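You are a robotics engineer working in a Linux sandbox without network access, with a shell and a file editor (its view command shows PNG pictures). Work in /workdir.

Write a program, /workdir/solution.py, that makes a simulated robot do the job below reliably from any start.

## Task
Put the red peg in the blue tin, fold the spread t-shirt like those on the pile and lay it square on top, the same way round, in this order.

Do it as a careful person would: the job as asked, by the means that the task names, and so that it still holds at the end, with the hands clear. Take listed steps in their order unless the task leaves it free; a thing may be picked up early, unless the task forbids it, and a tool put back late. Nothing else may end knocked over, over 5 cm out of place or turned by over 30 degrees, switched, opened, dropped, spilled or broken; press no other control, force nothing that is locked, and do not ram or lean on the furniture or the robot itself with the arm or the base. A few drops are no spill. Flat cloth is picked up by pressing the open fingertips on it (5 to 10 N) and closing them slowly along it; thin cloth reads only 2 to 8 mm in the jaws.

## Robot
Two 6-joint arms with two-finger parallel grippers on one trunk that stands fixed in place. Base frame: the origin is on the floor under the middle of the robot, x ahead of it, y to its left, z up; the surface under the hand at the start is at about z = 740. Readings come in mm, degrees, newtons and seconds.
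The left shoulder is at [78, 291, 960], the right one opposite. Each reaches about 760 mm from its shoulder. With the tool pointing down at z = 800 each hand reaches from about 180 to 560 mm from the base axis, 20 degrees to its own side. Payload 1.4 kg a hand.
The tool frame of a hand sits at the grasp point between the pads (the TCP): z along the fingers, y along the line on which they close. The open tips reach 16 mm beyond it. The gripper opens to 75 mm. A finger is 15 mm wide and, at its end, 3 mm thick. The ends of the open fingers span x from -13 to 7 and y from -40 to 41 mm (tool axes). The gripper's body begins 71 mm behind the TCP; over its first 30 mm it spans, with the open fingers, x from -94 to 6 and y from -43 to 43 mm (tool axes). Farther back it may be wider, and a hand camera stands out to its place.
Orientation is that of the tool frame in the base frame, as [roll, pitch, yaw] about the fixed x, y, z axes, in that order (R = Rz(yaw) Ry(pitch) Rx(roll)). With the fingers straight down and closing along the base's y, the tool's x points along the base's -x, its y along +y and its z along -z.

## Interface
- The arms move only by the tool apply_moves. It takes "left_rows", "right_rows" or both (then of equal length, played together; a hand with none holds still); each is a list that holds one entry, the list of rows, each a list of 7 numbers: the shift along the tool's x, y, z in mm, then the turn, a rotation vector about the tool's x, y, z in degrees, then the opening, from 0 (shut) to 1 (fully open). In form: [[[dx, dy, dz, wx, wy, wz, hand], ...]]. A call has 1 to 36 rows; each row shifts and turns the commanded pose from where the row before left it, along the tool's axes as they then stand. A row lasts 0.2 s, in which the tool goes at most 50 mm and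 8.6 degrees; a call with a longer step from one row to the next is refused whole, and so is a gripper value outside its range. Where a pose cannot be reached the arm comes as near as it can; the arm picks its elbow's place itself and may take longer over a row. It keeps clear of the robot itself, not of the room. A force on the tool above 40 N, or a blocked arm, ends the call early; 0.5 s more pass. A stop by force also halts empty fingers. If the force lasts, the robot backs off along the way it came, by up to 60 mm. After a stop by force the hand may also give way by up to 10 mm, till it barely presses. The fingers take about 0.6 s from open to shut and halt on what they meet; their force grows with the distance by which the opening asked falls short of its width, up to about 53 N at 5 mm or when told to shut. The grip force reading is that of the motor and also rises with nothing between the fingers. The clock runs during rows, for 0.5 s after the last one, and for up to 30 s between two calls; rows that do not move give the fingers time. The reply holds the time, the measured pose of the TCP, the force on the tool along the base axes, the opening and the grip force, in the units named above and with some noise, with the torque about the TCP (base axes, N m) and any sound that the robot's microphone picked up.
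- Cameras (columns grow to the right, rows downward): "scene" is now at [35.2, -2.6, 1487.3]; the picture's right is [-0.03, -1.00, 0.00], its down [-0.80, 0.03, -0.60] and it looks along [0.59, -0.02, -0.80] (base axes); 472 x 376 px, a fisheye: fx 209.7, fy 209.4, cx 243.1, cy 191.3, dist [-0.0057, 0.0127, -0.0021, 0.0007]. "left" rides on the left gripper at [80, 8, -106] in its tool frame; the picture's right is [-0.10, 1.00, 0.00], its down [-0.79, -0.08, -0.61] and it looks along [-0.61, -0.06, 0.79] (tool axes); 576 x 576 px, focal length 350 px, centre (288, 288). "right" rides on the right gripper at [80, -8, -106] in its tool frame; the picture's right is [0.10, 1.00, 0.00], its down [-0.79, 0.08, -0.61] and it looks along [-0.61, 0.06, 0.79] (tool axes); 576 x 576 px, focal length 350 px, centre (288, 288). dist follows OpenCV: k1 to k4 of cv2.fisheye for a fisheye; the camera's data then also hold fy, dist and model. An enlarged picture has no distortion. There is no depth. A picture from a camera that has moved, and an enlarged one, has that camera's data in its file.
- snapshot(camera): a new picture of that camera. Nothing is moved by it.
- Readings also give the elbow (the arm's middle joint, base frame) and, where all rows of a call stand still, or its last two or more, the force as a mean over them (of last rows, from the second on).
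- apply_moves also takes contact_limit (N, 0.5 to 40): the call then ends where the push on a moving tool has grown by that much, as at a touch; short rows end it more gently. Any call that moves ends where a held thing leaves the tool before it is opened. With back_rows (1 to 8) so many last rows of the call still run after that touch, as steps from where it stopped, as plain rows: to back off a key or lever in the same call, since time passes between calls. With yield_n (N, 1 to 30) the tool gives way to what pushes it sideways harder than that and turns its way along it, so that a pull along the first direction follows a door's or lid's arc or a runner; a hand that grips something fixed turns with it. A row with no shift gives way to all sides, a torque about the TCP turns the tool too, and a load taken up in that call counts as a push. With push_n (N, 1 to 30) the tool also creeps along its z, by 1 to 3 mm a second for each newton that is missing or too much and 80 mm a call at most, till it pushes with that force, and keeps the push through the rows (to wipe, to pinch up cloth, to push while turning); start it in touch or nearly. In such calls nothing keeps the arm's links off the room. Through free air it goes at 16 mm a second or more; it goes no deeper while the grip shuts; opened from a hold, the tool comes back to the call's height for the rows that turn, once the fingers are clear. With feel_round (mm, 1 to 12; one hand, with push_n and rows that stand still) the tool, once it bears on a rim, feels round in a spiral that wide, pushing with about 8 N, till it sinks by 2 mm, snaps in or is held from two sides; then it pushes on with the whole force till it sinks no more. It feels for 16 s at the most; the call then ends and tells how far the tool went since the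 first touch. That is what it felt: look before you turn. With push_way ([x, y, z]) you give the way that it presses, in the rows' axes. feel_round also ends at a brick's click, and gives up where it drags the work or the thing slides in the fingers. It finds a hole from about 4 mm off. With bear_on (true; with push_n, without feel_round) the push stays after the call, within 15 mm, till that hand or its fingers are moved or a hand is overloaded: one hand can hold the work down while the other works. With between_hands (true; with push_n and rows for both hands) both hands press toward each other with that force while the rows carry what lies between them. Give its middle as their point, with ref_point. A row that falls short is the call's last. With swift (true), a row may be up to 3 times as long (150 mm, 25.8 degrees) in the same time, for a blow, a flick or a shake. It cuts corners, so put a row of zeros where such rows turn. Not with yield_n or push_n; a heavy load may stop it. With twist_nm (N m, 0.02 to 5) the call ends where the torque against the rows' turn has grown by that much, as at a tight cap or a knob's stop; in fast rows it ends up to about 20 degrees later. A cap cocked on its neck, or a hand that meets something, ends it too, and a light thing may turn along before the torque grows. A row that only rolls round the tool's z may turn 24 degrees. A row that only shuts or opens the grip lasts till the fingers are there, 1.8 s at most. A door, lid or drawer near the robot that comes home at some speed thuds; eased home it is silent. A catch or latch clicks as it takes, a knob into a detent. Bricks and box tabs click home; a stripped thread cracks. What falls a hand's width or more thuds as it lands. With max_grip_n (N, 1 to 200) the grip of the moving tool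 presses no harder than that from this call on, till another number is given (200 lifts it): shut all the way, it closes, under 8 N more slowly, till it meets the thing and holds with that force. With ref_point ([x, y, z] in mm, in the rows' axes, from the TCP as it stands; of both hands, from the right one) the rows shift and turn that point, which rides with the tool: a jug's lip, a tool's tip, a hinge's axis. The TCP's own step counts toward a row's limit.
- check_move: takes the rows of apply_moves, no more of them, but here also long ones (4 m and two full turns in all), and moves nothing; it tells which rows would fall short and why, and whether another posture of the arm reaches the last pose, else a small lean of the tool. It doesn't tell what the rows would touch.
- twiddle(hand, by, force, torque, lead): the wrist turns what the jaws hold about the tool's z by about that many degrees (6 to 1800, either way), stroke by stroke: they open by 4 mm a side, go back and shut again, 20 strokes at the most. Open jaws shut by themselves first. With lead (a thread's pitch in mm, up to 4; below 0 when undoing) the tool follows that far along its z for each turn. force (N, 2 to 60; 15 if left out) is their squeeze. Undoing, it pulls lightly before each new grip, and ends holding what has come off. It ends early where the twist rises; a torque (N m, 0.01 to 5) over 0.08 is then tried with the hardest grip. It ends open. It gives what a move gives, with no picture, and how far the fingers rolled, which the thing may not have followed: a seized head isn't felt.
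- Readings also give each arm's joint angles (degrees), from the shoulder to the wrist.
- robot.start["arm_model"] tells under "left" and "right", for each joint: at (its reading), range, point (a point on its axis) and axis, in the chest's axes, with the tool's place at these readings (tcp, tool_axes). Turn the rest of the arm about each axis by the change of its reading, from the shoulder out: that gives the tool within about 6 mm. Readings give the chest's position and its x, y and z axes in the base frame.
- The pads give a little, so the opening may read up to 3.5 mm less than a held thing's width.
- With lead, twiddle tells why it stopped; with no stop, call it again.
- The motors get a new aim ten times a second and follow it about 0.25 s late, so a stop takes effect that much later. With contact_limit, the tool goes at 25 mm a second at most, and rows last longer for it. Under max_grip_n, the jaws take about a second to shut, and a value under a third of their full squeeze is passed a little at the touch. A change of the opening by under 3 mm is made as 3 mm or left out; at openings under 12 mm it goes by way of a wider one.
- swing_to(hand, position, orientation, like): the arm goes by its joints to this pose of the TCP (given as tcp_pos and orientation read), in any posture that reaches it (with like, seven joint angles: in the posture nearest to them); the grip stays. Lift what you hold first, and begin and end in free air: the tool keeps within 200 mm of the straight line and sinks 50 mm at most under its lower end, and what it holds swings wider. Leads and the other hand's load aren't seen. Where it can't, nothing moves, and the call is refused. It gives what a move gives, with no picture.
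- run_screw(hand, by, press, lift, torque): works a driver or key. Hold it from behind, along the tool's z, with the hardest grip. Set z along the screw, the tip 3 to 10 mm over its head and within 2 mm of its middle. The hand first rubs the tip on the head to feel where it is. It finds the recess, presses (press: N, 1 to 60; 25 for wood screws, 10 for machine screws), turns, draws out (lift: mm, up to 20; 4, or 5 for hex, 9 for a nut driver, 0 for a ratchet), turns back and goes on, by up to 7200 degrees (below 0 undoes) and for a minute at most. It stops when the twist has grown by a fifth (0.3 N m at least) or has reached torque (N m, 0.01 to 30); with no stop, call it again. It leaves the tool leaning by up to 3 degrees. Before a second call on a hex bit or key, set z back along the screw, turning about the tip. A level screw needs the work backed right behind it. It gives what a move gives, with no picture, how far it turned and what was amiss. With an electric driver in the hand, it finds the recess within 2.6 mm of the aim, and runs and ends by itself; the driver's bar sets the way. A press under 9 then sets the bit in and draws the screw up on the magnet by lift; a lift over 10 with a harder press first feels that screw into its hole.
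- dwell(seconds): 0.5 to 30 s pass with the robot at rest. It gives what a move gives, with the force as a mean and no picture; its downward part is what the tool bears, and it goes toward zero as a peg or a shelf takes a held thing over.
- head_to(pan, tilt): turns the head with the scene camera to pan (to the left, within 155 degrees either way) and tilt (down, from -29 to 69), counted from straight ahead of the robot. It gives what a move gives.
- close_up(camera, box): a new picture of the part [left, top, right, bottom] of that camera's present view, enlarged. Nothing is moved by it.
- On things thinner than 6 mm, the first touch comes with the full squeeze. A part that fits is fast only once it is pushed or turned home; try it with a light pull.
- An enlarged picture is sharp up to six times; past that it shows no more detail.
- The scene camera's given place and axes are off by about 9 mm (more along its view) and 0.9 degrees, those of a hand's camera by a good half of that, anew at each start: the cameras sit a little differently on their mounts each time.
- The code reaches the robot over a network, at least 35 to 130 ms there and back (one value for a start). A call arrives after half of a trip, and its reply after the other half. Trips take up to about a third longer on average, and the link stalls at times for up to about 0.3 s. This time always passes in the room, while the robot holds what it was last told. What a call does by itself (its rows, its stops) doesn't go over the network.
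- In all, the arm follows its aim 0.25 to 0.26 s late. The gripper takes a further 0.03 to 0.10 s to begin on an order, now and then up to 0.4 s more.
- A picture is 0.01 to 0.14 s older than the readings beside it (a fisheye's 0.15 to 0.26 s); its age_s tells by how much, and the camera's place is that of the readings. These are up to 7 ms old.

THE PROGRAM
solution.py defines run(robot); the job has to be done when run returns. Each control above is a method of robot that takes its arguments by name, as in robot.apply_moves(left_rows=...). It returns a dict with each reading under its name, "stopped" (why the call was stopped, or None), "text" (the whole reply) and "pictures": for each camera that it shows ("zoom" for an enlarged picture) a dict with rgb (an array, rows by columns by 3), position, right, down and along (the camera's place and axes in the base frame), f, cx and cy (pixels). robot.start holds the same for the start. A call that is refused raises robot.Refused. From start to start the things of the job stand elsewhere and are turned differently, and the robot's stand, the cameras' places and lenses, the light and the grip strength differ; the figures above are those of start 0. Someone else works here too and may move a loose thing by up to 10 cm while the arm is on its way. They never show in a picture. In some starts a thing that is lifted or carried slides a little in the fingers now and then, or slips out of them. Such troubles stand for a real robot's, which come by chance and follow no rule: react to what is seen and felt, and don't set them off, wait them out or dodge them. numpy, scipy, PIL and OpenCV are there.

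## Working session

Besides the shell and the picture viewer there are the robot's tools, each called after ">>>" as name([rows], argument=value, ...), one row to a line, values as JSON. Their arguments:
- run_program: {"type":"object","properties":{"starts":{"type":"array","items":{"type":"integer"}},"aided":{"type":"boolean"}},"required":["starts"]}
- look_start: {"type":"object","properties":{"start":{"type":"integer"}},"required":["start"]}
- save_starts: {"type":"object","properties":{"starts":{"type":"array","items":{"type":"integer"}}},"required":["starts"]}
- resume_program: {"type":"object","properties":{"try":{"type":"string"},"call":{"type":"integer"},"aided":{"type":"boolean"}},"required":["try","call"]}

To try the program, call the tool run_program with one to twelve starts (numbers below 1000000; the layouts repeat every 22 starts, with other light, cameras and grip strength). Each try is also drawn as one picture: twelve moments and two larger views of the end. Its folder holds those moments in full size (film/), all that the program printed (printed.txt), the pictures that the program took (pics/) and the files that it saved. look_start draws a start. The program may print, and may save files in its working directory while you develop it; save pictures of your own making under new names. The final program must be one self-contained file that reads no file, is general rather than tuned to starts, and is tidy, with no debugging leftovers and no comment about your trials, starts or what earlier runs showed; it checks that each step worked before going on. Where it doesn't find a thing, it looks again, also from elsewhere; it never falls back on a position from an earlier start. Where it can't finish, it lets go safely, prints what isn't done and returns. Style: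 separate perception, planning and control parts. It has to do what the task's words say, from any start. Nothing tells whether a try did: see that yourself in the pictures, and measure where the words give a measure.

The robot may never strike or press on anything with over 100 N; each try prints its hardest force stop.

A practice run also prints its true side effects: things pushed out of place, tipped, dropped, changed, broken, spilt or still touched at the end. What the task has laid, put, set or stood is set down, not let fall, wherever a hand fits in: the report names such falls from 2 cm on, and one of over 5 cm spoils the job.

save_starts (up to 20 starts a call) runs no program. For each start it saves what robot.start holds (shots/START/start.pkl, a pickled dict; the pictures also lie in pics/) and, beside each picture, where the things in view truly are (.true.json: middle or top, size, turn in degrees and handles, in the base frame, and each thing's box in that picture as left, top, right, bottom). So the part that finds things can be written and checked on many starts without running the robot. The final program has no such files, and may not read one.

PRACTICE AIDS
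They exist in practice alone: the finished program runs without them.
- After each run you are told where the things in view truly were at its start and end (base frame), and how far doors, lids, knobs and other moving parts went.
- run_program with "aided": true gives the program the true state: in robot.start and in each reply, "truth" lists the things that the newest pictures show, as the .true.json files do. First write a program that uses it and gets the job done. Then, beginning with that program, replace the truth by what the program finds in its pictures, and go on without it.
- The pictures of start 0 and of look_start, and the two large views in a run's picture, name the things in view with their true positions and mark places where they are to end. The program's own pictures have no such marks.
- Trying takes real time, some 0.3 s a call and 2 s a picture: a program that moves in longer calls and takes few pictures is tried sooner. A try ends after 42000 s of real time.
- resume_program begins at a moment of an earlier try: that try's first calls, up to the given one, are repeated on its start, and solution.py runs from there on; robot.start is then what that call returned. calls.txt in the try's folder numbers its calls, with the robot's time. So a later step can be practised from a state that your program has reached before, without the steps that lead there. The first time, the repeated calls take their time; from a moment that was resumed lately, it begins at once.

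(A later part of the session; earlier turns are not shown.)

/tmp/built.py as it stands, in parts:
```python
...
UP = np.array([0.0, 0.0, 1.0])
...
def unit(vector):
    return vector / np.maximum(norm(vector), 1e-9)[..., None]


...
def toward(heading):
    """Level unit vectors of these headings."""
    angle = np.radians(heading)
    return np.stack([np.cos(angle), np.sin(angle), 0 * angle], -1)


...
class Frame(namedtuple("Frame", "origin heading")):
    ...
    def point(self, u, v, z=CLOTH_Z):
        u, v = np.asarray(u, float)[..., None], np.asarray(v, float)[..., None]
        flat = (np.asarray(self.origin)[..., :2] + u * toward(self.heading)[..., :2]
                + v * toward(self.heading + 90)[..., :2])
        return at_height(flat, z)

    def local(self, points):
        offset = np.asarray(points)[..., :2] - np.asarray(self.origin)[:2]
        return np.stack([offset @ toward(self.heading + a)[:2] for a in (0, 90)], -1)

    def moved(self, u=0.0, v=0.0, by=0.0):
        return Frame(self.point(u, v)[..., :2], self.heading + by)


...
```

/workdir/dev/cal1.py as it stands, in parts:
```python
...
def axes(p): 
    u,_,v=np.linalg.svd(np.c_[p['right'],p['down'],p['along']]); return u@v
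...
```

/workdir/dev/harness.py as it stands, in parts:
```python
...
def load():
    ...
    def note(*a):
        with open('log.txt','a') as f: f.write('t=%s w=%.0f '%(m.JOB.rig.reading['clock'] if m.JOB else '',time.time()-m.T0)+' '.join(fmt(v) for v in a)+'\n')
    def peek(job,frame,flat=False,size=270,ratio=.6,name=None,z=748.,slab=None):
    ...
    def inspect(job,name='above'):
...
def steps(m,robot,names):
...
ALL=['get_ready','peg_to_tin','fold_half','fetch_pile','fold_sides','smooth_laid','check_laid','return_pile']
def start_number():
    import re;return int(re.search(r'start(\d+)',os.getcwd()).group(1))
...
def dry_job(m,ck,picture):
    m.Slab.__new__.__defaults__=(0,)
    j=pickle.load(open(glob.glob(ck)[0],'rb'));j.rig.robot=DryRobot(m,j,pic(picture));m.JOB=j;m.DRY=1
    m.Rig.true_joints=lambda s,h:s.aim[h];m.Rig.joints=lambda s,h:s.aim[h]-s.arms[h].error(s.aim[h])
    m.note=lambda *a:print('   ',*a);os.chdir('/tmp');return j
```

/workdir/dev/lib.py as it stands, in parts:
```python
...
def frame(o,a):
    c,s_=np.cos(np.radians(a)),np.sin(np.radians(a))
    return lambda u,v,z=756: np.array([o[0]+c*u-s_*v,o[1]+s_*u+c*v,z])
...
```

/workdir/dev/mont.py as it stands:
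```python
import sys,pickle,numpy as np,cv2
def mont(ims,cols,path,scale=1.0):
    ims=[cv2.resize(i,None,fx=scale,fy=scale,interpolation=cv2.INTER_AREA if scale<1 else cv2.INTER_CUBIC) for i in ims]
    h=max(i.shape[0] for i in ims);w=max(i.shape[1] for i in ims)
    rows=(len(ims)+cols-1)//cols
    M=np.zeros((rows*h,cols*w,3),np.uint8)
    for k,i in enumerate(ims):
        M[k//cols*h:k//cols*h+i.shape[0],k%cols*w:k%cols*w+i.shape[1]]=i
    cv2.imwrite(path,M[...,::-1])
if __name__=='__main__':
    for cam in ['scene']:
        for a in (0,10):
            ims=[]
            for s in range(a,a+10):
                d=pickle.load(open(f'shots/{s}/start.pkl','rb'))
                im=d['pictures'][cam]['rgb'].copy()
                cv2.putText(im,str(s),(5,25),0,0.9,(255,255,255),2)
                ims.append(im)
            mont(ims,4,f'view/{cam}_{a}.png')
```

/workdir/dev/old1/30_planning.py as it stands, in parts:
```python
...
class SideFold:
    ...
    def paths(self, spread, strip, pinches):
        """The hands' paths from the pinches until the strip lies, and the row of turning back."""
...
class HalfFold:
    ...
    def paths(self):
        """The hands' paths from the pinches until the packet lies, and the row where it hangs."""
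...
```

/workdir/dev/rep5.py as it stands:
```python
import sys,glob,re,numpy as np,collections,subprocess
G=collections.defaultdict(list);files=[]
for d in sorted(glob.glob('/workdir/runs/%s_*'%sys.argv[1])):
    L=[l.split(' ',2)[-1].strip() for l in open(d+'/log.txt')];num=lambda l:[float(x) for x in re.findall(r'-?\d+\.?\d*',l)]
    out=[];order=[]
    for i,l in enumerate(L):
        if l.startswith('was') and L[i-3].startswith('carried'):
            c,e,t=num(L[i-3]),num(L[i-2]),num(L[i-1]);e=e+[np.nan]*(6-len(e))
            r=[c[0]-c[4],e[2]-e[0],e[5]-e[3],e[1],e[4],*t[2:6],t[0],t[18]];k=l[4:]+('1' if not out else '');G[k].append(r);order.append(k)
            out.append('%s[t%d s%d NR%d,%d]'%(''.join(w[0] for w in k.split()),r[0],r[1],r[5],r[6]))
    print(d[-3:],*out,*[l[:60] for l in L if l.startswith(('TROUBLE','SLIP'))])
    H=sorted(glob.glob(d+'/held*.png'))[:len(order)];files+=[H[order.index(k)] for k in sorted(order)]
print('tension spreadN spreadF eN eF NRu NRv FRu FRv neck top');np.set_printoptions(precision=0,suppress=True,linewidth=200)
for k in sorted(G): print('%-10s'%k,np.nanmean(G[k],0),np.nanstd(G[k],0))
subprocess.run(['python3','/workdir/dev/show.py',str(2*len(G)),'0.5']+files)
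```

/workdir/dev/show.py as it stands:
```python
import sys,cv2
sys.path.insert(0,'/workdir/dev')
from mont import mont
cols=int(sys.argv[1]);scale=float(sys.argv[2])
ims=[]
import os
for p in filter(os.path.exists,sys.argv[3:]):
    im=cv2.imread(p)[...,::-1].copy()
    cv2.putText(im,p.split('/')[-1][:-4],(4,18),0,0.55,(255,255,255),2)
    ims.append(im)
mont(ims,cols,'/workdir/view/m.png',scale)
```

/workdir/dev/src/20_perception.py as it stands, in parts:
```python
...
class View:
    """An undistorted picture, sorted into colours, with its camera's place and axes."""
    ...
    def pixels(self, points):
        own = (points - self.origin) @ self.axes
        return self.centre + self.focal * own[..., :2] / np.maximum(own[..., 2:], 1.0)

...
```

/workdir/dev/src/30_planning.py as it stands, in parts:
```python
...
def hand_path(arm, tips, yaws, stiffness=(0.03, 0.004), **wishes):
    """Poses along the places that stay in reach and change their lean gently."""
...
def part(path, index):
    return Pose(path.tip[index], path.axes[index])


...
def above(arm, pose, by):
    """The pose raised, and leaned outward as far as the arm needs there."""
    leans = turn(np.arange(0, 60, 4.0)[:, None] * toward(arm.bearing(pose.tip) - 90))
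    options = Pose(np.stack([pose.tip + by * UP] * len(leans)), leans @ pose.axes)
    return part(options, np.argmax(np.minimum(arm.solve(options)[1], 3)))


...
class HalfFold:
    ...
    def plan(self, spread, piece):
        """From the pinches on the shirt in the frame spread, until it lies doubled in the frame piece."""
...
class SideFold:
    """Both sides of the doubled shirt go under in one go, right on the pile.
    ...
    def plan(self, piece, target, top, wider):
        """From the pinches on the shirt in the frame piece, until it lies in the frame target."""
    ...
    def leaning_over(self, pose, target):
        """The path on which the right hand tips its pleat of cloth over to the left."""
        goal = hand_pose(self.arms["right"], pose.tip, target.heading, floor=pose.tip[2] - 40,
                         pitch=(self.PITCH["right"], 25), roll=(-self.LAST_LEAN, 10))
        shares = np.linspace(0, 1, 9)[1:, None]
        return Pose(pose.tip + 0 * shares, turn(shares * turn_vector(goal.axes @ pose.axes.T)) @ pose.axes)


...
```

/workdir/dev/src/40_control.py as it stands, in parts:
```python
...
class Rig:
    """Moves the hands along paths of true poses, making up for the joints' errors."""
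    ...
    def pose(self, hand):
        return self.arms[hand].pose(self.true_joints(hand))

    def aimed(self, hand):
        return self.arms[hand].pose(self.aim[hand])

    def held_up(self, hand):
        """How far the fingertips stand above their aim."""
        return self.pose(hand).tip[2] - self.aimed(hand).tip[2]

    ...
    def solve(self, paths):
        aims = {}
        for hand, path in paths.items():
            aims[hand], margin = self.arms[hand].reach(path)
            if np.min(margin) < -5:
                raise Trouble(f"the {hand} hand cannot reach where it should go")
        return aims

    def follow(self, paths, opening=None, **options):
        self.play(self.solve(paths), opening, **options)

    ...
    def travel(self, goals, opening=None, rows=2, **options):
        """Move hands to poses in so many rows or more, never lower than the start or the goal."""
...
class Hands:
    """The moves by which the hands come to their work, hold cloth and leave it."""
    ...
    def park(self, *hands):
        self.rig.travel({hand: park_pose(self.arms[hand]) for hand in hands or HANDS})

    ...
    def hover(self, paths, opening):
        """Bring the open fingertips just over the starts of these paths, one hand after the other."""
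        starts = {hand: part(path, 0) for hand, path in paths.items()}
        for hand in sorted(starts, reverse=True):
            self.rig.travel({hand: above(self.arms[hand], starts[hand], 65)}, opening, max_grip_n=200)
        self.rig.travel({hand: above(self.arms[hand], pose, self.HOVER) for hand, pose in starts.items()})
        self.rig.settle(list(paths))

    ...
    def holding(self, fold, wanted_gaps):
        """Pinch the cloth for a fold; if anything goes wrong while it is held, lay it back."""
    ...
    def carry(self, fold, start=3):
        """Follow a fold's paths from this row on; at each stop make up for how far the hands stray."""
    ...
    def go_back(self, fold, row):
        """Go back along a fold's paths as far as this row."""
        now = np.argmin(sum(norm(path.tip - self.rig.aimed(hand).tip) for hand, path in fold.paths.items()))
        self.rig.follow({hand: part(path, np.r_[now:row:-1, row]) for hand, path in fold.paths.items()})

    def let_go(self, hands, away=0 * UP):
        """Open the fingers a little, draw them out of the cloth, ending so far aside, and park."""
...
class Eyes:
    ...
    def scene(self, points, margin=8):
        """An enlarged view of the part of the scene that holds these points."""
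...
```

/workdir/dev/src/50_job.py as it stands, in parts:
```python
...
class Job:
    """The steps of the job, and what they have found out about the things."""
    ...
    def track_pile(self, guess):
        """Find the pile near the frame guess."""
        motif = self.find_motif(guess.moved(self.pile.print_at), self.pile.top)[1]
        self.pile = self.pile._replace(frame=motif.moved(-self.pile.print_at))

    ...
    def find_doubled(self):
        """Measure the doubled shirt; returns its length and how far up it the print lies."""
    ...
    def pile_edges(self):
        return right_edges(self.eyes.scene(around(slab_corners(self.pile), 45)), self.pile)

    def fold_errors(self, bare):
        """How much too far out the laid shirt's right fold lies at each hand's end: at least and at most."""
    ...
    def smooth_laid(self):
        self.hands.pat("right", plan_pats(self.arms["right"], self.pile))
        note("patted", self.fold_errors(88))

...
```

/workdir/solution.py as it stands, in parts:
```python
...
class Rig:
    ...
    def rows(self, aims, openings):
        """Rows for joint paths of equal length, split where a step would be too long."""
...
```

View /workdir/view/m.png

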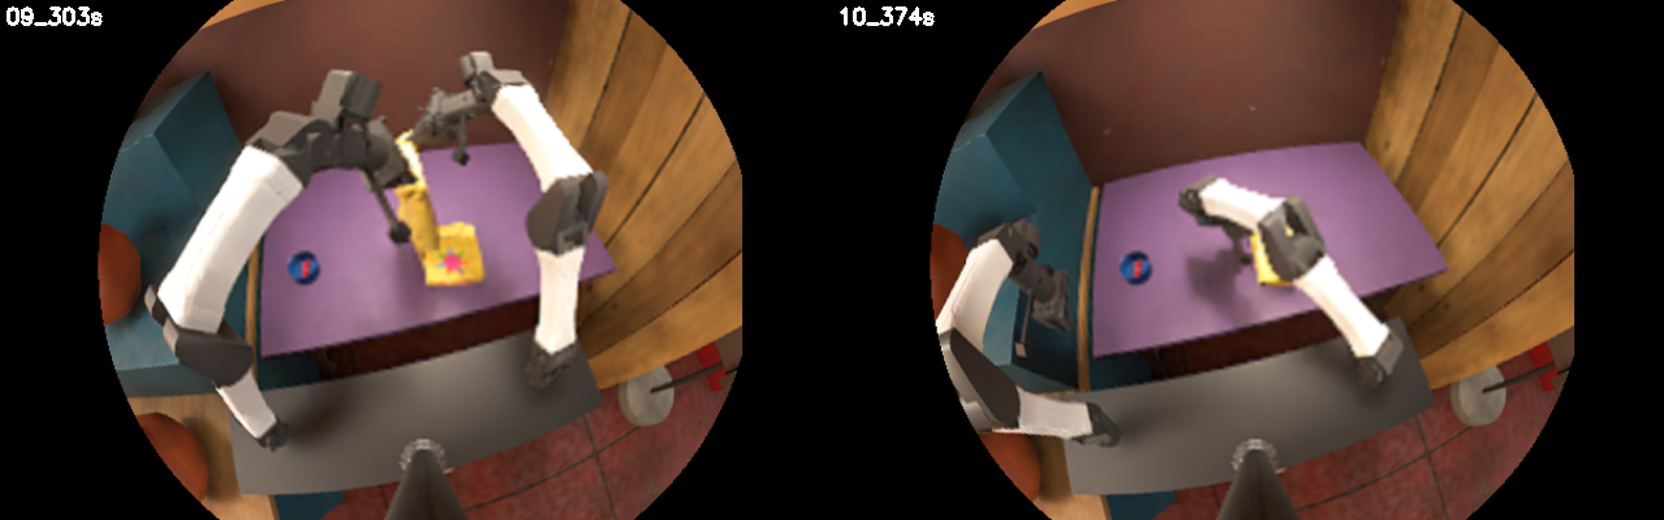

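```bash
cd /workdir; python3 dev/rep5.py 035 2>&1 | cut -c1-220; python3 dev/rep4.py 034 036 | cut -c1-140; tail -n +15 runs/035_start431/solution.py
```

```text
345 b[t7 s20 NR-82,-105] d[t7 s11 NR-109,-61] e[t5 s7 NR-102,-109] de[t6 s7 NR-94,-79] b[t7 s9 NR-86,-111]
350 b[t8 s16 NR-88,-101] e[t2 s14 NR-93,-109] de[t5 s2 NR-116,-41] d[t6 s6 NR-98,-85] b[t6 s14 NR-92,-106]
364 b[t18 s6 NR-92,-116] e[t7 s13 NR-95,-111] de[t8 s3 NR-127,-54] d[t19 s2 NR-130,-70] b[t18 s3 NR-106,-115]
378 b[t13 s13 NR-97,-105] e[t5 s15 NR-103,-112] de[t5 s1 NR-106,-80] d[t11 s2 NR-111,-78] b[t10 s23 NR-94,-116]
379 b[t6 s9 NR-108,-78] d[t5 s3 NR-129,-39] e[t4 s4 NR-119,-77] de[t4 s3 NR-122,-48] b[t10 s7 NR-120,-82]
385 b[t11 s6 NR-117,-84] d[t10 s2 NR-123,-56] e[t4 s3 NR-122,-78] de[t4 s2 NR-123,-64] b[t10 s2 NR-124,-78]
408 b[t10 s10 NR-86,-105] e[t6 s7 NR-119,-69] de[t6 s8 NR-125,-56] d[t9 s2 NR-132,-77] b[t9 s19 NR-107,-111]
411 b[t13 s10 NR-118,-67] d[t13 s7 NR-123,-68] e[t6 s9 NR-122,-74] de[t6 s2 NR-130,-49] b[t12 s8 NR-119,-70]
426 b[t11 s3 NR-88,-93] e[t5 s2 NR-90,-97] de[t5 s5 NR-101,-77] d[t12 s5 NR-102,-80] b[t12 s3 NR-103,-94]
429 b[t15 s6 NR-119,-77] d[t13 s2 NR-119,-80] e[t7 s21 NR-100,-108] de[t6 s6 NR-117,-84] b[t15 s15 NR-108,-101]
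431 b[t6 s6 NR-115,-81] d[t7 s2 NR-117,-69] e[t4 s2 NR-119,-97] de[t2 s2 NR-122,-63] b[t4 s3 NR-118,-86]
434 b[t14 s23 NR-78,-104] e[t7 s6 NR-87,-99] de[t6 s8 NR-120,-63] d[t15 s3 NR-127,-74] b[t13 s5 NR-101,-114]
tension spreadN spreadF eN eF NRu NRv FRu FRv neck top
base       [  11.    9.    4.   28.   19. -106.  -99.   99.  -93.  106.  825.] [ 4.  7.  3.  8.  5. 12. 15.  8.  8.  4.  4.]
base1      [  11.   11.    4.   25.   27.  -99.  -93.   96. -100.  100.  831.] [ 4.  6.  2.  7.  6. 15. 15. 11. 14.  6.  4.]
drag       [  11.    4.    3.    7.   10. -118.  -70.   99.  -85.   99.  828.] [ 4.  3.  2.  6.  7. 11. 12.  9.  9.  6.  5.]
drag ease  [   6.    4.    4.    5.    9. -117.  -63.  102.  -82.   99.  830.] [ 1.  2.  3.  6.  7. 11. 14. 13. 14.  6.  6.]
ease       [   6.    9.    3.   26.   22. -106.  -95.   98.  -95.   99.  827.] [ 2.  6.  2.  7.  7. 13. 15. 10. 11.  5.  5.]
lay n spread1 spreadM NRu1 NRuM tension stretch | left: pitch d1 d4 d6 yaw1 yaw4 | right same
   0  418    5    3 -112 -116    4    6   37    9   -2   -1    1    3   -4   19   19   15   -4   -1
  12  408    3    3 -122 -122   10   -1   35   14    8    6    1    2  -11   41   39   33   -8   -3
   3  443    5    4 -121 -120    6    5   33   18    5   -7   -1    1  -10   19   22   14   -4   -2
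  15  433    3    4 -108 -107   13    1   36   12    7    6    1    4   -6   45   30   22   -6   -0
   7  447    5    5 -121 -122   12   -1   34   17    1   -2   -4   -1  -22   31   36   32   -7   -5
  19  437    8    5 -107 -107   13   -1   30   16    1   -0    1    3  -11   38   35   22   -8   -5
  15  345    7    5 -130 -128    9    5   31   17    9    9    1    2  -11   40   35   32   -6   -3
  12  364    5    5 -113 -113   14   -6   37   11    6    4    2    7   -4   32   33   25   -6   -2
  20  350   10    6 -120 -120   11   -1   35   15    7    5   -2   -2  -16   30   35   30   -6   -4
   4  422    9    6 -100 -108   13   -0   35   10    2    1   -2   -1  -12   38   32   29   -8   -6
   2  420   12    7 -107 -104   15   -6   31   19    9   11    0   -4  -16   42   39   37   -7   -5
   0  440   10    7 -121 -120    8    5   29   27   18   11   -2   -1  -23   40   45   37  -10   -6
   5  423   12    8 -122 -120    8    4   36    6   -1    1    3    2   -5   33   34   31   -6   -2
   1  419    2    8 -121 -116   12    2   35    9    4    7    0   -1  -11   42   33   32   -8   -7
  11  429   12    8 -115 -118   12   -1   29   20   12   12    2    1  -12   38   37   33   -9   -5
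  16  434    8    9  -93  -92   12   -2   31   16    6    6    2   -1  -10   36   33   32   -9   -6
  16  434   11   10 -108 -103   15   -6   34    6   -1    2   -0   -4  -13   49   33   31   -8   -4
   4  378   16   12 -109 -107   18   -7   32    5    0   -7    0    3  -24   54   58   42   -7   -4
  21  461   17   13 -106 -112    9    1   34   14    3    3   -3   -2  -13   27   30   29   -9   -6
   8  426   17   13 -108 -108   18   -5   30   19   15   14    2   -0  -23   49   46   45   -8   -5
  13  431   23   16  -86  -94   13   -3   30   19    8    7    1    3  -12   38   40   32   -9   -6
   8  426   31   22  -69  -87   18   -8   30   13    4    6    3    1  -17   44   37   36   -9   -4
  11  429   31   24  -66  -95   14   -3   33    1   -3    4   -2  -11   -8   45   23   31   -3   -6
[[ 0.48 -0.5  -0.43 -0.18 -0.1   0.16  0.06 -0.44 -0.22  0.34  0.16  0.41 -0.15 -0.38]
 [ 0.52 -0.52 -0.37 -0.28 -0.14  0.18  0.06 -0.51 -0.18  0.42  0.11  0.43 -0.15 -0.44]
 [ 0.5  -0.55 -0.25 -0.29 -0.27  0.07  0.1  -0.39  0.05  0.28 -0.11  0.12 -0.08 -0.32]
 [ 0.61 -0.66 -0.31 -0.25 -0.22  0.08  0.24 -0.27 -0.    0.39  0.03  0.18 -0.23 -0.32]]
    def laid(s,hand,wider=0.):
        p=laying(s,hand,wider)
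        if 'drag' in st['now']:
            edge,turning=p[12];x=0 if hand=='left' else -10
            for k,way in enumerate(([p[0,0],edge+65,edge-6+x,edge-3+x/2],[p[0,1],turning+42,turning+36,turning+10])): p[:13,k]=np.interp(np.arange(13),[0,7,11,12],way)
        return p
    def planned(s,piece,target,top,wider):
        s.STRETCH=8-(st['relief'] if 'ease' in st['now'] else 0);return plan(s,piece,target,top,dict(left=0,right=0))
    m.Job.fold_errors=fold_errors;m.SideFold.plan=planned;m.SideFold.laying=laid
    steps(m,robot,ALL[:6])
```

```bash
cd /workdir; grep -h " press " runs/036_start4[23]*/log.txt | cut -d' ' -f3- | paste - - - - ; cat > dev/exp38.py <<'E'
import sys; sys.path.insert(0,'/workdir/dev')
from harness import *
def run(robot):
    m=load();n=start_number();UP=m.UP
    errors=m.Job.fold_errors;plan=m.SideFold.plan;paired=m.paired_paths;carry=m.Hands.carry
    lays=['a base']+(['b yaw+','c yaw-','d high','e diag','f pitch'] if n%2 else ['f pitch','e diag','d high','c yaw-','b yaw+'])+['g base']
    st=dict(now=lays.pop(0),side=None)
    def varied(arms,ways):
        if st['side'] is not None:
            k=st['now'];L=ways['left'];N=len(L['tips']);r=np.arange(N)-(N-25)
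            on=np.interp(r,[-5,-1,17,23],[0,1,1,0])
            if 'yaw' in k: L['yaws']=L['yaws']+on*(20 if '+' in k else -20)
            if 'high' in k: L['tips']=L['tips']+np.interp(r,[-5,-1,9,13],[0,18,18,0])[:,None]*UP
            if 'diag' in k:
                for w in ways.values(): w['tips']=w['tips']+np.interp(r,[-5,-1,3,11],[0,-35,-35,0])[:,None]*m.toward(st['side'].heading)
            if 'pitch' in k:
                ways['right']['pitch']=(-15,np.where(r>-4,12,25));L['pitch']=(np.where(r>-4,5,25),np.where(r>-4,12,25))
        P=paired(arms,ways)
        if st['side'] is not None:
            m.note('pitches',st['now'],[[int(np.degrees(np.arcsin(p.axes[i][:,2]@m.toward(ways[h]['yaws'][i])))) for i in (0,-25,-22,-18,-14,-1)] for h,p in P.items()],[float(arms[h].solve(p)[1].min()) for h,p in P.items()])
        return P
    def planned(s,piece,target,top,wider):
        st['side']=target;st['piece']=piece;return plan(s,piece,target,top,dict(left=0,right=0))
    def carried(s,fold,start=3):
        if start==3 and len(fold.stops)==5:
            s.rig.follow({h:m.part(p,np.s_[3:21]) for h,p in fold.paths.items()});start=21
            T=np.array([s.rig.pose(h).tip for h in m.HANDS]);line=m.unit(T[1]-T[0]);U,H=np.meshgrid(np.arange(-90,290,1.2),np.arange(40,-380,-1.2))
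            P=T[0]+U[...,None]*line+H[...,None]*UP;v=m.JOB.eyes.scene(P[::30,::30].reshape(-1,3),0);uv=np.float32(v.pixels(P)-.5)
            cv2.imwrite('hang.png',cv2.remap(m.LAST,uv[...,0],uv[...,1],1)[...,::-1])
        carry(s,fold,start)
    def fold_sides(s):
        s.track_pile(s.pile.frame);bare=np.median(np.concatenate(s.pile_edges()));m.inspect(s);length,print_at=s.find_doubled();m.note('bare',bare);st['bare']=bare
        sf=m.SideFold(s.arms,s.shirt,length,2*(bare+m.ROUNDING),s.tin);target=s.pile.frame.moved((s.pile.length-length)/2)
        fold=sf.plan(s.doubled,target,s.pile.top,0);s.hands.hover(fold.paths,fold.opening)
        with s.hands.holding(fold,m.ALL_LAYERS):
            s.hands.carry(fold)
            while True:
                s.fold_errors(bare);m.note('was',st['now'])
                if not lays: break
                st['now']=lays.pop(0);new=sf.plan(s.doubled,target,s.pile.top,0)
                try: s.rig.solve(new.paths)
                except m.Trouble: m.note('unreachable');st['now']=st['now'][0]+' none';new=sf.plan(s.doubled,target,s.pile.top,0)
                s.hands.go_back(fold,fold.stops[0]);fold=new;s.hands.carry(fold,fold.stops[0]-1)
        s.laid=target.moved(print_at);s.hands.let_go(['left'])
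        s.rig.follow({'right':sf.leaning_over(s.rig.aimed('right'),target)});s.hands.let_go(['right'])
    def wipe(s):
        F=s.pile.frame.moved(s.pile.length/2);arm=s.arms['right'];rig=s.rig
        m.peek(s,F,True,160,.9,'packet',s.pile.top+17,s.pile)
        for k,h in enumerate((17,11)):
            tips=F.point(np.linspace(-55,-100,7),np.linspace(-55,-62,7),s.pile.top+h)
            path=m.hand_path(arm,tips,np.full(7,F.heading),pitch=(20,15),roll=(0,m.LEVEL),floor=s.pile.top)
            rig.travel({'right':m.above(arm,m.part(path,0),65)},30);rig.travel({'right':m.part(path,0)},rows=4);a=rig.held_up('right')
            rig.follow({'right':path});m.note('wipe',h,a,rig.held_up('right'),rig.reading['right_contact_force'],F.local(rig.pose('right').tip))
            rig.travel({'right':m.above(arm,m.part(path,-1),65)},rows=3);s.hands.park('right')
            m.peek(s,F,True,160,.9,'wiped%d'%k,s.pile.top+17,s.pile);m.inspect(s)
    m.Job.fold_sides=fold_sides;m.Job.wipe=wipe;m.SideFold.plan=planned;m.paired_paths=varied;m.Hands.carry=carried
    if robot is None: return m
    steps(m,robot,ALL[:6]+['wipe'])
E
cat > /tmp/dry38.py <<'E'
import sys;sys.path.insert(0,'/workdir/dev')
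import harness;from harness import *
import exp38;exp38.start_number=lambda:471
m=exp38.run(None);j=dry_job(m,'/workdir/runs/036_start426/ck_fetchpile*','/workdir/start0/pics/000_left');v=m.View(j.rig.robot.pic)
m.Rig.gap=lambda s,h:15. if s.opening[h]==0 else s.opening[h]
m.Job.find_motif=lambda s,g,z,*a:(v,g);m.lower_edge=lambda *a:66;m.right_edges=lambda v,s:[np.full(60,89)]*2
m.note=lambda *a:print(*a) if a[0] in ('pitches','unreachable','wipe') else None
j.fold_sides();j.smooth_laid();j.wipe()
E
python3 /tmp/dry38.py
```

```text
press 9.2 9.2	press 8.1 7.1	press 7.3 7.3	press 8.5 7.6
press 6.4 7.1	press 7.7 6.6	press 7.1 5.7	press 4.7 5.6
press 7.2 3.1	press 5.7 1.71	press 4.2 -0.01	press 5.3 1.29
pitches a base [[30, 40, 35, 35, 34, 34], [-25, 25, 24, 25, 23, 19]] [4.143412586244693, 5.950792657281113]
pitches b yaw+ [[30, 38, 34, 30, 29, 29], [-25, 29, 29, 29, 28, 24]] [4.131415238651812, 5.950792657281113]
pitches c yaw- [[30, 43, 40, 40, 40, 39], [-25, 25, 24, 21, 18, 14]] [4.143412586244693, 5.950792657281113]
pitches d high [[30, 35, 30, 29, 29, 29], [-25, 25, 24, 24, 23, 19]] [4.181885619798322, 5.950792657281113]
pitches e diag [[30, 30, 29, 29, 29, 29], [-25, 19, 19, 19, 19, 19]] [4.034342777127534, 5.950792657281113]
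pitches f pitch [[30, 15, 10, 9, 9, 9], [-30, 9, 11, 16, 18, 0]] [6.553467191441825, 6.438695508182491]
pitches g base [[30, 40, 35, 35, 34, 34], [-25, 25, 24, 25, 23, 19]] [4.143412586244693, 5.950792657281113]
wipe 17 0.0 0.0 [1.2, -0.6, 1.0] [-100.  -62.]
wipe 11 0.0 0.0 [1.2, -0.6, 1.0] [-100.  -62.]
```

```bash
cd /workdir; cp dev/exp38.py solution.py
```

```text
(no output)
```

>>> run_program(starts=[470,472,471,426,434,378,431,429,461,492,448,494], aided=true)

```text
start 470: the program ran to its end; ended at 503 s after 298 calls; force stops 0; side effects: shirt pile was pushed out of place; picture: runs/038_start470/film.png
truly, at the start (base frame, mm): red peg middle [457.0, 43.0, 748.0], turned -9.0 degrees; blue tin inside top [542.0, 226.0, 744.0], turned -21.0 degrees; yellow t-shirt middle [551.0, -189.0, 742.0], its own corners (two of the hem, then the upper outer ends) [[303.0, -48.0, 742.0], [338.0, -379.0, 742.0], [692.0, -428.0, 743.0], [639.0, 74.0, 743.0]], the middle of its top edge [753.0, -168.0, 742.0], 100% lying open; blue tin middle [542.0, 226.0, 763.0], turned -111.0 degrees
truly, at the end (base frame, mm): red peg middle [542.0, 225.0, 752.0], turned -11.0 degrees; blue tin inside top [542.0, 226.0, 744.0], turned -21.0 degrees; yellow t-shirt middle [389.0, -264.0, 773.0], its own corners (two of the hem, then the upper outer ends) [[357.0, -304.0, 756.0], [314.0, -264.0, 742.0], [434.0, -190.0, 783.0], [438.0, -293.0, 791.0]], the middle of its top edge [519.0, -298.0, 783.0], 31% lying open; blue tin middle [542.0, 226.0, 763.0], turned -111.0 degrees; medium clay pot middle [410.0, 710.0, 1141.0], turned 0.0 degrees

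start 472: the program ran to its end; ended at 463 s after 289 calls; force stops 0; side effects: shirt pile was pushed out of place; picture: runs/038_start472/film.png
truly, at the start (base frame, mm): red peg middle [503.0, 110.0, 748.0], turned -48.0 degrees; blue tin inside top [481.0, 226.0, 744.0], turned -6.0 degrees; yellow t-shirt middle [551.0, -139.0, 742.0], its own corners (two of the hem, then the upper outer ends) [[303.0, 2.0, 742.0], [338.0, -329.0, 742.0], [692.0, -378.0, 743.0], [639.0, 124.0, 743.0]], the middle of its top edge [753.0, -118.0, 742.0], 100% lying open; blue tin middle [481.0, 226.0, 763.0], turned -96.0 degrees; folded yellow t-shirt middle [472.0, -480.0, 771.0], turned -75.0 degrees; folded yellow t-shirt middle [486.0, -479.0, 750.0], turned -77.0 degrees
truly, at the end (base frame, mm): red peg middle [477.0, 226.0, 752.0], turned -7.0 degrees; blue tin inside top [481.0, 226.0, 744.0], turned -6.0 degrees; yellow t-shirt middle [420.0, -251.0, 793.0], its own corners (two of the hem, then the upper outer ends) [[524.0, -234.0, 783.0], [488.0, -272.0, 789.0], [484.0, -223.0, 783.0], [446.0, -277.0, 798.0]], the middle of its top edge [534.0, -283.0, 785.0], 30% lying open; blue tin middle [481.0, 226.0, 763.0], turned -96.0 degrees; folded yellow t-shirt middle [444.0, -238.0, 771.0], turned -101.0 degrees; folded yellow t-shirt middle [452.0, -248.0, 750.0], turned -103.0 degrees

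start 471: the program ran to its end; ended at 437 s after 278 calls; force stops 0; side effects: shirt pile was pushed out of place; picture: runs/038_start471/film.png
truly, at the start (base frame, mm): red peg middle [550.0, 253.0, 748.0], turned 13.0 degrees; blue tin inside top [340.0, 268.0, 744.0], turned -1.0 degrees; yellow t-shirt middle [501.0, -39.0, 742.0], its own corners (two of the hem, then the upper outer ends) [[253.0, 102.0, 742.0], [288.0, -229.0, 742.0], [642.0, -278.0, 743.0], [589.0, 224.0, 743.0]], the middle of its top edge [703.0, -18.0, 742.0], 100% lying open; blue tin middle [340.0, 268.0, 763.0], turned -91.0 degrees; folded yellow t-shirt middle [407.0, -396.0, 771.0], turned -77.0 degrees; folded yellow t-shirt middle [420.0, -395.0, 750.0], turned -80.0 degrees
truly, at the end (base frame, mm): red peg middle [345.0, 265.0, 752.0], turned -8.0 degrees; blue tin inside top [340.0, 268.0, 744.0], turned -1.0 degrees; yellow t-shirt middle [377.0, -245.0, 793.0], its own corners (two of the hem, then the upper outer ends) [[485.0, -237.0, 783.0], [454.0, -253.0, 783.0], [421.0, -202.0, 783.0], [381.0, -279.0, 791.0]], the middle of its top edge [485.0, -283.0, 786.0], 28% lying open; blue tin middle [340.0, 268.0, 763.0], turned -91.0 degrees; folded yellow t-shirt middle [410.0, -234.0, 771.0], turned -103.0 degrees; folded yellow t-shirt middle [418.0, -245.0, 750.0], turned -105.0 degrees

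start 426: the program ran to its end; ended at 456 s after 283 calls; force stops 0; side effects: shirt pile was pushed out of place; picture: runs/038_start426/film.png
truly, at the start (base frame, mm): red peg middle [457.0, 43.0, 748.0], turned -9.0 degrees; blue tin inside top [542.0, 226.0, 744.0], turned -21.0 degrees; yellow t-shirt middle [551.0, -189.0, 742.0], its own corners (two of the hem, then the upper outer ends) [[303.0, -48.0, 742.0], [338.0, -379.0, 742.0], [692.0, -428.0, 743.0], [639.0, 74.0, 743.0]], the middle of its top edge [753.0, -168.0, 742.0], 100% lying open; blue tin middle [542.0, 226.0, 763.0], turned -111.0 degrees
truly, at the end (base frame, mm): red peg middle [542.0, 226.0, 752.0], turned -13.0 degrees; blue tin inside top [542.0, 226.0, 744.0], turned -21.0 degrees; yellow t-shirt middle [456.0, -271.0, 793.0], its own corners (two of the hem, then the upper outer ends) [[559.0, -234.0, 783.0], [528.0, -269.0, 785.0], [513.0, -237.0, 783.0], [482.0, -294.0, 792.0]], the middle of its top edge [566.0, -282.0, 783.0], 29% lying open; blue tin middle [542.0, 226.0, 763.0], turned -111.0 degrees; medium clay pot middle [410.0, 710.0, 1141.0], turned 0.0 degrees

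start 434: the program ran to its end; ended at 483 s after 287 calls; force stops 0; side effects: shirt pile was pushed out of place; picture: runs/038_start434/film.png
truly, at the start (base frame, mm): red peg middle [341.0, 29.0, 748.0], turned -34.0 degrees; blue tin inside top [567.0, 178.0, 744.0], turned 15.0 degrees; yellow t-shirt middle [501.0, -189.0, 742.0], its own corners (two of the hem, then the upper outer ends) [[253.0, -48.0, 742.0], [288.0, -379.0, 742.0], [642.0, -428.0, 743.0], [589.0, 74.0, 743.0]], the middle of its top edge [703.0, -168.0, 742.0], 100% lying open; blue tin middle [567.0, 178.0, 763.0], turned -75.0 degrees
truly, at the end (base frame, mm): red peg middle [559.0, 179.0, 752.0], turned -15.0 degrees; blue tin inside top [566.0, 178.0, 744.0], turned 15.0 degrees; yellow t-shirt middle [412.0, -313.0, 791.0], its own corners (two of the hem, then the upper outer ends) [[499.0, -305.0, 783.0], [449.0, -295.0, 787.0], [458.0, -270.0, 783.0], [451.0, -340.0, 791.0]], the middle of its top edge [541.0, -321.0, 783.0], 32% lying open; blue tin middle [566.0, 178.0, 763.0], turned -75.0 degrees; folded yellow t-shirt middle [455.0, -301.0, 771.0], turned -91.0 degrees; medium clay pot middle [360.0, 710.0, 1141.0], turned 0.0 degrees

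start 378: the program ran to its end; ended at 446 s after 279 calls; force stops 0; side effects: shirt pile was pushed out of place; picture: runs/038_start378/film.png
truly, at the start (base frame, mm): red peg middle [450.0, 71.0, 748.0], turned -23.0 degrees; blue tin inside top [514.0, 177.0, 744.0], turned -10.0 degrees; yellow t-shirt middle [551.0, -189.0, 742.0], its own corners (two of the hem, then the upper outer ends) [[303.0, -48.0, 742.0], [338.0, -379.0, 742.0], [692.0, -428.0, 743.0], [639.0, 74.0, 743.0]], the middle of its top edge [753.0, -168.0, 742.0], 100% lying open; blue tin middle [514.0, 177.0, 763.0], turned -100.0 degrees
truly, at the end (base frame, mm): red peg middle [516.0, 176.0, 752.0], turned -12.0 degrees; blue tin inside top [514.0, 177.0, 744.0], turned -10.0 degrees; yellow t-shirt middle [408.0, -297.0, 793.0], its own corners (two of the hem, then the upper outer ends) [[483.0, -271.0, 785.0], [467.0, -280.0, 787.0], [471.0, -252.0, 783.0], [444.0, -322.0, 789.0]], the middle of its top edge [532.0, -296.0, 783.0], 30% lying open; blue tin middle [514.0, 177.0, 763.0], turned -100.0 degrees; folded yellow t-shirt middle [433.0, -278.0, 771.0], turned -84.0 degrees; medium clay pot middle [410.0, 710.0, 1141.0], turned 0.0 degrees; folded yellow t-shirt middle [446.0, -277.0, 750.0], turned -87.0 degrees

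start 431: the program ran to its end; ended at 466 s after 280 calls; force stops 0; side effects: shirt pile was pushed out of place; picture: runs/038_start431/film.png
truly, at the start (base frame, mm): red peg middle [329.0, 74.0, 748.0], turned 1.0 degrees; blue tin inside top [595.0, 268.0, 744.0], turned -19.0 degrees; yellow t-shirt middle [501.0, -139.0, 742.0], its own corners (two of the hem, then the upper outer ends) [[253.0, 2.0, 742.0], [288.0, -329.0, 742.0], [642.0, -378.0, 743.0], [589.0, 124.0, 743.0]], the middle of its top edge [703.0, -118.0, 742.0], 100% lying open; blue tin middle [595.0, 268.0, 763.0], turned -109.0 degrees; folded yellow t-shirt middle [438.0, -518.0, 771.0], turned -104.0 degrees
truly, at the end (base frame, mm): red peg middle [592.0, 267.0, 752.0], turned -7.0 degrees; blue tin inside top [595.0, 268.0, 744.0], turned -19.0 degrees; yellow t-shirt middle [359.0, -246.0, 786.0], its own corners (two of the hem, then the upper outer ends) [[331.0, -261.0, 787.0], [364.0, -189.0, 784.0], [421.0, -208.0, 783.0], [402.0, -292.0, 788.0]], the middle of its top edge [474.0, -317.0, 783.0], 30% lying open; blue tin middle [595.0, 268.0, 763.0], turned -109.0 degrees; folded yellow t-shirt middle [444.0, -257.0, 771.0], turned -108.0 degrees; folded yellow t-shirt middle [451.0, -263.0, 750.0], turned -110.0 degrees

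start 429: the program ran to its end; ended at 446 s after 281 calls; force stops 0; side effects: shirt pile was pushed out of place; picture: runs/038_start429/film.png
truly, at the start (base frame, mm): red peg middle [443.0, -4.0, 748.0], turned 4.0 degrees; blue tin inside top [513.0, 126.0, 744.0], turned -59.0 degrees; yellow t-shirt middle [551.0, -239.0, 742.0], its own corners (two of the hem, then the upper outer ends) [[303.0, -98.0, 742.0], [338.0, -429.0, 742.0], [692.0, -478.0, 743.0], [639.0, 24.0, 743.0]], the middle of its top edge [753.0, -218.0, 742.0], 100% lying open; blue tin middle [513.0, 126.0, 763.0], turned -149.0 degrees; folded yellow t-shirt middle [469.0, -583.0, 771.0], turned -112.0 degrees; folded yellow t-shirt middle [474.0, -590.0, 750.0], turned -115.0 degrees
truly, at the end (base frame, mm): red peg middle [508.0, 125.0, 752.0], turned -20.0 degrees; blue tin inside top [513.0, 126.0, 744.0], turned -59.0 degrees; yellow t-shirt middle [401.0, -325.0, 792.0], its own corners (two of the hem, then the upper outer ends) [[493.0, -324.0, 783.0], [467.0, -328.0, 785.0], [447.0, -278.0, 783.0], [417.0, -363.0, 791.0]], the middle of its top edge [514.0, -361.0, 783.0], 29% lying open; medium clay pot middle [410.0, 660.0, 1141.0], turned 0.0 degrees; blue tin middle [513.0, 126.0, 763.0], turned -149.0 degrees; folded yellow t-shirt middle [442.0, -310.0, 771.0], turned -96.0 degrees; folded yellow t-shirt middle [451.0, -320.0, 750.0], turned -98.0 degrees

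start 461: the program ran to its end; ended at 472 s after 299 calls; force stops 1, the hardest at 40 N; side effects: shirt pile was pushed out of place; picture: runs/038_start461/film.png
truly, at the start (base frame, mm): red peg middle [445.0, 71.0, 748.0], turned 17.0 degrees; blue tin inside top [524.0, 185.0, 744.0], turned 10.0 degrees; yellow t-shirt middle [501.0, -189.0, 742.0], its own corners (two of the hem, then the upper outer ends) [[253.0, -48.0, 742.0], [288.0, -379.0, 742.0], [642.0, -428.0, 743.0], [589.0, 74.0, 743.0]], the middle of its top edge [703.0, -168.0, 742.0], 100% lying open; blue tin middle [524.0, 185.0, 763.0], turned -80.0 degrees
truly, at the end (base frame, mm): red peg middle [523.0, 186.0, 752.0], turned -14.0 degrees; blue tin inside top [524.0, 185.0, 744.0], turned 10.0 degrees; yellow t-shirt middle [400.0, -284.0, 792.0], its own corners (two of the hem, then the upper outer ends) [[505.0, -287.0, 783.0], [469.0, -302.0, 786.0], [458.0, -246.0, 783.0], [412.0, -326.0, 791.0]], the middle of its top edge [503.0, -329.0, 783.0], 28% lying open; blue tin middle [524.0, 185.0, 763.0], turned -80.0 degrees; folded yellow t-shirt middle [423.0, -278.0, 771.0], turned -105.0 degrees; medium clay pot middle [360.0, 710.0, 1141.0], turned 0.0 degrees; folded yellow t-shirt middle [431.0, -287.0, 750.0], turned -107.0 degrees

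start 492: the program ran to its end; ended at 451 s after 280 calls; force stops 0; side effects: shirt pile was pushed out of place; picture: runs/038_start492/film.png
truly, at the start (base frame, mm): red peg middle [457.0, 43.0, 748.0], turned -9.0 degrees; blue tin inside top [542.0, 226.0, 744.0], turned -21.0 degrees; yellow t-shirt middle [551.0, -189.0, 742.0], its own corners (two of the hem, then the upper outer ends) [[303.0, -48.0, 742.0], [338.0, -379.0, 742.0], [692.0, -428.0, 743.0], [639.0, 74.0, 743.0]], the middle of its top edge [753.0, -168.0, 742.0], 100% lying open; blue tin middle [542.0, 226.0, 763.0], turned -111.0 degrees; folded yellow t-shirt middle [476.0, -541.0, 771.0], turned -113.0 degrees; folded yellow t-shirt middle [481.0, -547.0, 750.0], turned -116.0 degrees
truly, at the end (base frame, mm): red peg middle [541.0, 226.0, 752.0], turned -12.0 degrees; blue tin inside top [542.0, 226.0, 744.0], turned -21.0 degrees; yellow t-shirt middle [422.0, -269.0, 793.0], its own corners (two of the hem, then the upper outer ends) [[528.0, -252.0, 783.0], [475.0, -260.0, 787.0], [475.0, -224.0, 783.0], [462.0, -304.0, 789.0]], the middle of its top edge [538.0, -293.0, 783.0], 30% lying open; blue tin middle [542.0, 226.0, 763.0], turned -111.0 degrees; medium clay pot middle [410.0, 710.0, 1141.0], turned 0.0 degrees; folded yellow t-shirt middle [448.0, -258.0, 771.0], turned -97.0 degrees

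start 448: the program ran to its end; ended at 452 s after 280 calls; force stops 0; side effects: shirt pile was pushed out of place; picture: runs/038_start448/film.png
truly, at the start (base frame, mm): red peg middle [457.0, 43.0, 748.0], turned -9.0 degrees; blue tin inside top [542.0, 226.0, 744.0], turned -21.0 degrees; yellow t-shirt middle [551.0, -189.0, 742.0], its own corners (two of the hem, then the upper outer ends) [[303.0, -48.0, 742.0], [338.0, -379.0, 742.0], [692.0, -428.0, 743.0], [639.0, 74.0, 743.0]], the middle of its top edge [753.0, -168.0, 742.0], 100% lying open; blue tin middle [542.0, 226.0, 763.0], turned -111.0 degrees
truly, at the end (base frame, mm): red peg middle [539.0, 219.0, 752.0], turned -7.0 degrees; blue tin inside top [542.0, 226.0, 744.0], turned -21.0 degrees; yellow t-shirt middle [432.0, -265.0, 793.0], its own corners (two of the hem, then the upper outer ends) [[516.0, -273.0, 783.0], [473.0, -248.0, 787.0], [484.0, -228.0, 783.0], [469.0, -294.0, 789.0]], the middle of its top edge [554.0, -298.0, 783.0], 30% lying open; blue tin middle [542.0, 226.0, 763.0], turned -111.0 degrees; medium clay pot middle [410.0, 710.0, 1141.0], turned 0.0 degrees

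start 494: the program ran to its end; ended at 444 s after 281 calls; force stops 0; side effects: shirt pile was pushed out of place; picture: runs/038_start494/film.png
truly, at the start (base frame, mm): red peg middle [503.0, 110.0, 748.0], turned -48.0 degrees; blue tin inside top [481.0, 226.0, 744.0], turned -6.0 degrees; yellow t-shirt middle [551.0, -139.0, 742.0], its own corners (two of the hem, then the upper outer ends) [[303.0, 2.0, 742.0], [338.0, -329.0, 742.0], [692.0, -378.0, 743.0], [639.0, 124.0, 743.0]], the middle of its top edge [753.0, -118.0, 742.0], 100% lying open; blue tin middle [481.0, 226.0, 763.0], turned -96.0 degrees; folded yellow t-shirt middle [472.0, -480.0, 771.0], turned -75.0 degrees
truly, at the end (base frame, mm): red peg middle [480.0, 226.0, 752.0], turned -10.0 degrees; blue tin inside top [481.0, 226.0, 744.0], turned -6.0 degrees; yellow t-shirt middle [411.0, -256.0, 792.0], its own corners (two of the hem, then the upper outer ends) [[528.0, -250.0, 783.0], [474.0, -255.0, 787.0], [460.0, -218.0, 783.0], [426.0, -289.0, 791.0]], the middle of its top edge [521.0, -293.0, 784.0], 29% lying open; blue tin middle [481.0, 226.0, 763.0], turned -96.0 degrees; folded yellow t-shirt middle [442.0, -245.0, 771.0], turned -102.0 degrees; folded yellow t-shirt middle [450.0, -256.0, 750.0], turned -104.0 degrees
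```

```bash
cd /workdir; cp dev/built_v1.py solution.py; cat > dev/rep6.py <<'E'
import sys,glob,re,numpy as np,collections,cv2
sys.path.insert(0,'/workdir/dev')
from mont import mont
G=collections.defaultdict(list);rows=[]
for d in sorted(glob.glob('/workdir/runs/%s_*'%sys.argv[1])):
    raw=open(d+'/log.txt').read().splitlines();L=[l.split(' ',2)[-1].strip() for l in raw];num=lambda l:[float(x) for x in re.findall(r'-?\d+\.?\d*',l)]
    out={};pics={}
    for i,l in enumerate(L):
        if l.startswith('was'):
            c,e,t=num(L[i-3]),num(L[i-2]),num(L[i-1]);e=e+[np.nan]*(6-len(e));k=l[4:]
            r=[e[2]-e[0],e[1],e[4],*t[2:6],t[0],t[18]];G[k].append(r);out[k]='%s[s%.0f %d,%d]'%(k[2:],r[0],r[3],r[4])
            tt=float(raw[i-2].split()[0][2:]);pics[k]=min(glob.glob(d+'/held*.png'),key=lambda f:abs(float(f.split('held')[1][:-4])-tt))
    print(d[-3:],*[out[k] for k in sorted(out)],*[l[:90] for l in L if l.startswith(('TROUBLE','SLIP','STOP','unreach'))])
    ims=[]
    for k in sorted(pics):
        im=cv2.imread(pics[k])[...,::-1].copy();cv2.putText(im,d[-3:]+k[1:],(4,22),0,.8,(255,255,255),2);ims.append(im)
    rows.append((ims+[0*ims[0]]*7)[:7])
print('spreadN eN eF NRu NRv FRu FRv neck top');np.set_printoptions(precision=0,suppress=True,linewidth=200)
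for k in sorted(G): print('%-10s'%k,np.nanmean(G[k],0),np.nanstd(G[k],0))
mont(sum(rows[:6],[]),7,'/workdir/view/m.png',.65);mont(sum(rows[6:],[]),7,'/workdir/view/m2.png',.65)
E
python3 dev/rep6.py 038
```

```text
378 base[s2 -113,-88] yaw+[s8 -101,-123] yaw-[s13 -87,-112] high[s12 -99,-122] diag[s6 -104,-113] pitch[snan -114,-98] base[s5 -119,-60]
426 base[s9 -113,-57] yaw+[s1 -106,-89] yaw-[s2 -105,-92] high[s3 -107,-92] diag[s1 -105,-94] pitch[s4 -118,-89] base[s8 -100,-83] STOP {l:([573.8 103.9 746. ] (0.10 0.80 2.60)) r:([583.1 -28.4 751.4] (1.10 -0.40 1.10))} SLIP in gather (7.8 6.7)
429 base[s13 -93,-88] yaw+[s6 -97,-95] yaw-[s2 -86,-97] high[s9 -89,-105] diag[s4 -93,-108] pitch[snan -109,-96] base[s13 -103,-80]
431 base[s4 -118,-84] yaw+[s11 -110,-95] yaw-[s3 -117,-91] high[s2 -134,-85] diag[s1 -129,-92] pitch[s4 -133,-83] base[s2 -182,-48]
434 base[s5 -117,-76] yaw+[s15 -91,-115] yaw-[s9 -95,-106] high[s8 -112,-112] diag[s7 -114,-114] pitch[snan -129,-94] base[s8 -102,-103]
448 base[s9 -121,-68] yaw+[s7 -112,-93] yaw-[s6 -122,-65] high[s5 -112,-85] diag[s3 -122,-69] pitch[s2 -113,-83] base[s8 -110,-91]
461 base[s10 -117,-65] yaw+[s7 -119,-73] yaw-[s10 -119,-65] high[s4 -123,-70] diag[s3 -115,-87] pitch[s3 -130,-76] base[s5 -118,-82] STOP {r:([ 384.  -606.1  744.3] (1.30 -0.30 1.30))} TROUBLE fetch_pile Trouble('a move ended early: stopped in row 5 (right hand): the force o
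470 base[s7 -176,-119] yaw+[s13 -189,-153] yaw-[s5 -190,-136] high[s6 -200,-122] diag[s5 -203,-131] pitch[s8 -206,-121] base[s5 -191,-151] STOP {r:([568.  -42.1 756.5] (0.20 -0.20 3.3))} SLIP in gather (7.2 16.6)
471 base[s11 -108,-80] yaw+[s12 -106,-74] yaw-[s6 -119,-80] high[s3 -118,-86] diag[s2 -103,-102] pitch[s2 -101,-102] base[s11 -101,-80]
472 base[s3 -115,-97] yaw+[s19 -94,-81] yaw-[snan -100,-89] high[s1 -109,-102] diag[s9 -105,-109] pitch[s5 -115,-103] base[s14 -98,-86]
492 base[s10 -107,-89] yaw+[s15 -103,-52] yaw-[s11 -99,-111] high[s5 -112,-114] diag[s10 -103,-106] pitch[s3 -117,-100] base[s20 -82,-103]
494 base[s16 -76,-105] yaw+[s18 -84,-89] yaw-[s16 -92,-83] high[s11 -92,-117] diag[s7 -85,-108] pitch[s8 -97,-96] base[s13 -97,-86]
spreadN eN eF NRu NRv FRu FRv neck top
a base     [   8.   17.   23. -114.  -85.   96. -101.   98.  830.] [ 4.  7.  5. 22. 17. 11.  8. 14.  5.]
b yaw+     [  11.   21.   22. -109.  -94.   98. -100.  101.  828.] [ 5. 10.  7. 26. 25. 17.  7. 15.  6.]
c yaw-     [   8.   17.   17. -111.  -94.   99.  -93.   98.  824.] [ 4. 10.  6. 27. 20. 11.  6. 14.  6.]
d high     [   6.   26.   19. -117. -101.  100.  -92.  100.  827.] [ 3. 10.  6. 28. 16. 12.  7. 14.  6.]
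e diag     [   5.   26.   16. -115. -103.  102.  -87.   99.  826.] [ 3.  7.  5. 29. 15. 18.  4. 16.  7.]
f pitch    [   4.   20.   17. -124.  -95.   90.  -95.   93.  826.] [ 2.  6.  4. 27. 11. 17.  5. 15.  6.]
g base     [   9.   19.   20. -117.  -88.  100.  -97.  101.  828.] [ 5.  6.  5. 33. 24. 12.  7. 16.  7.]
```

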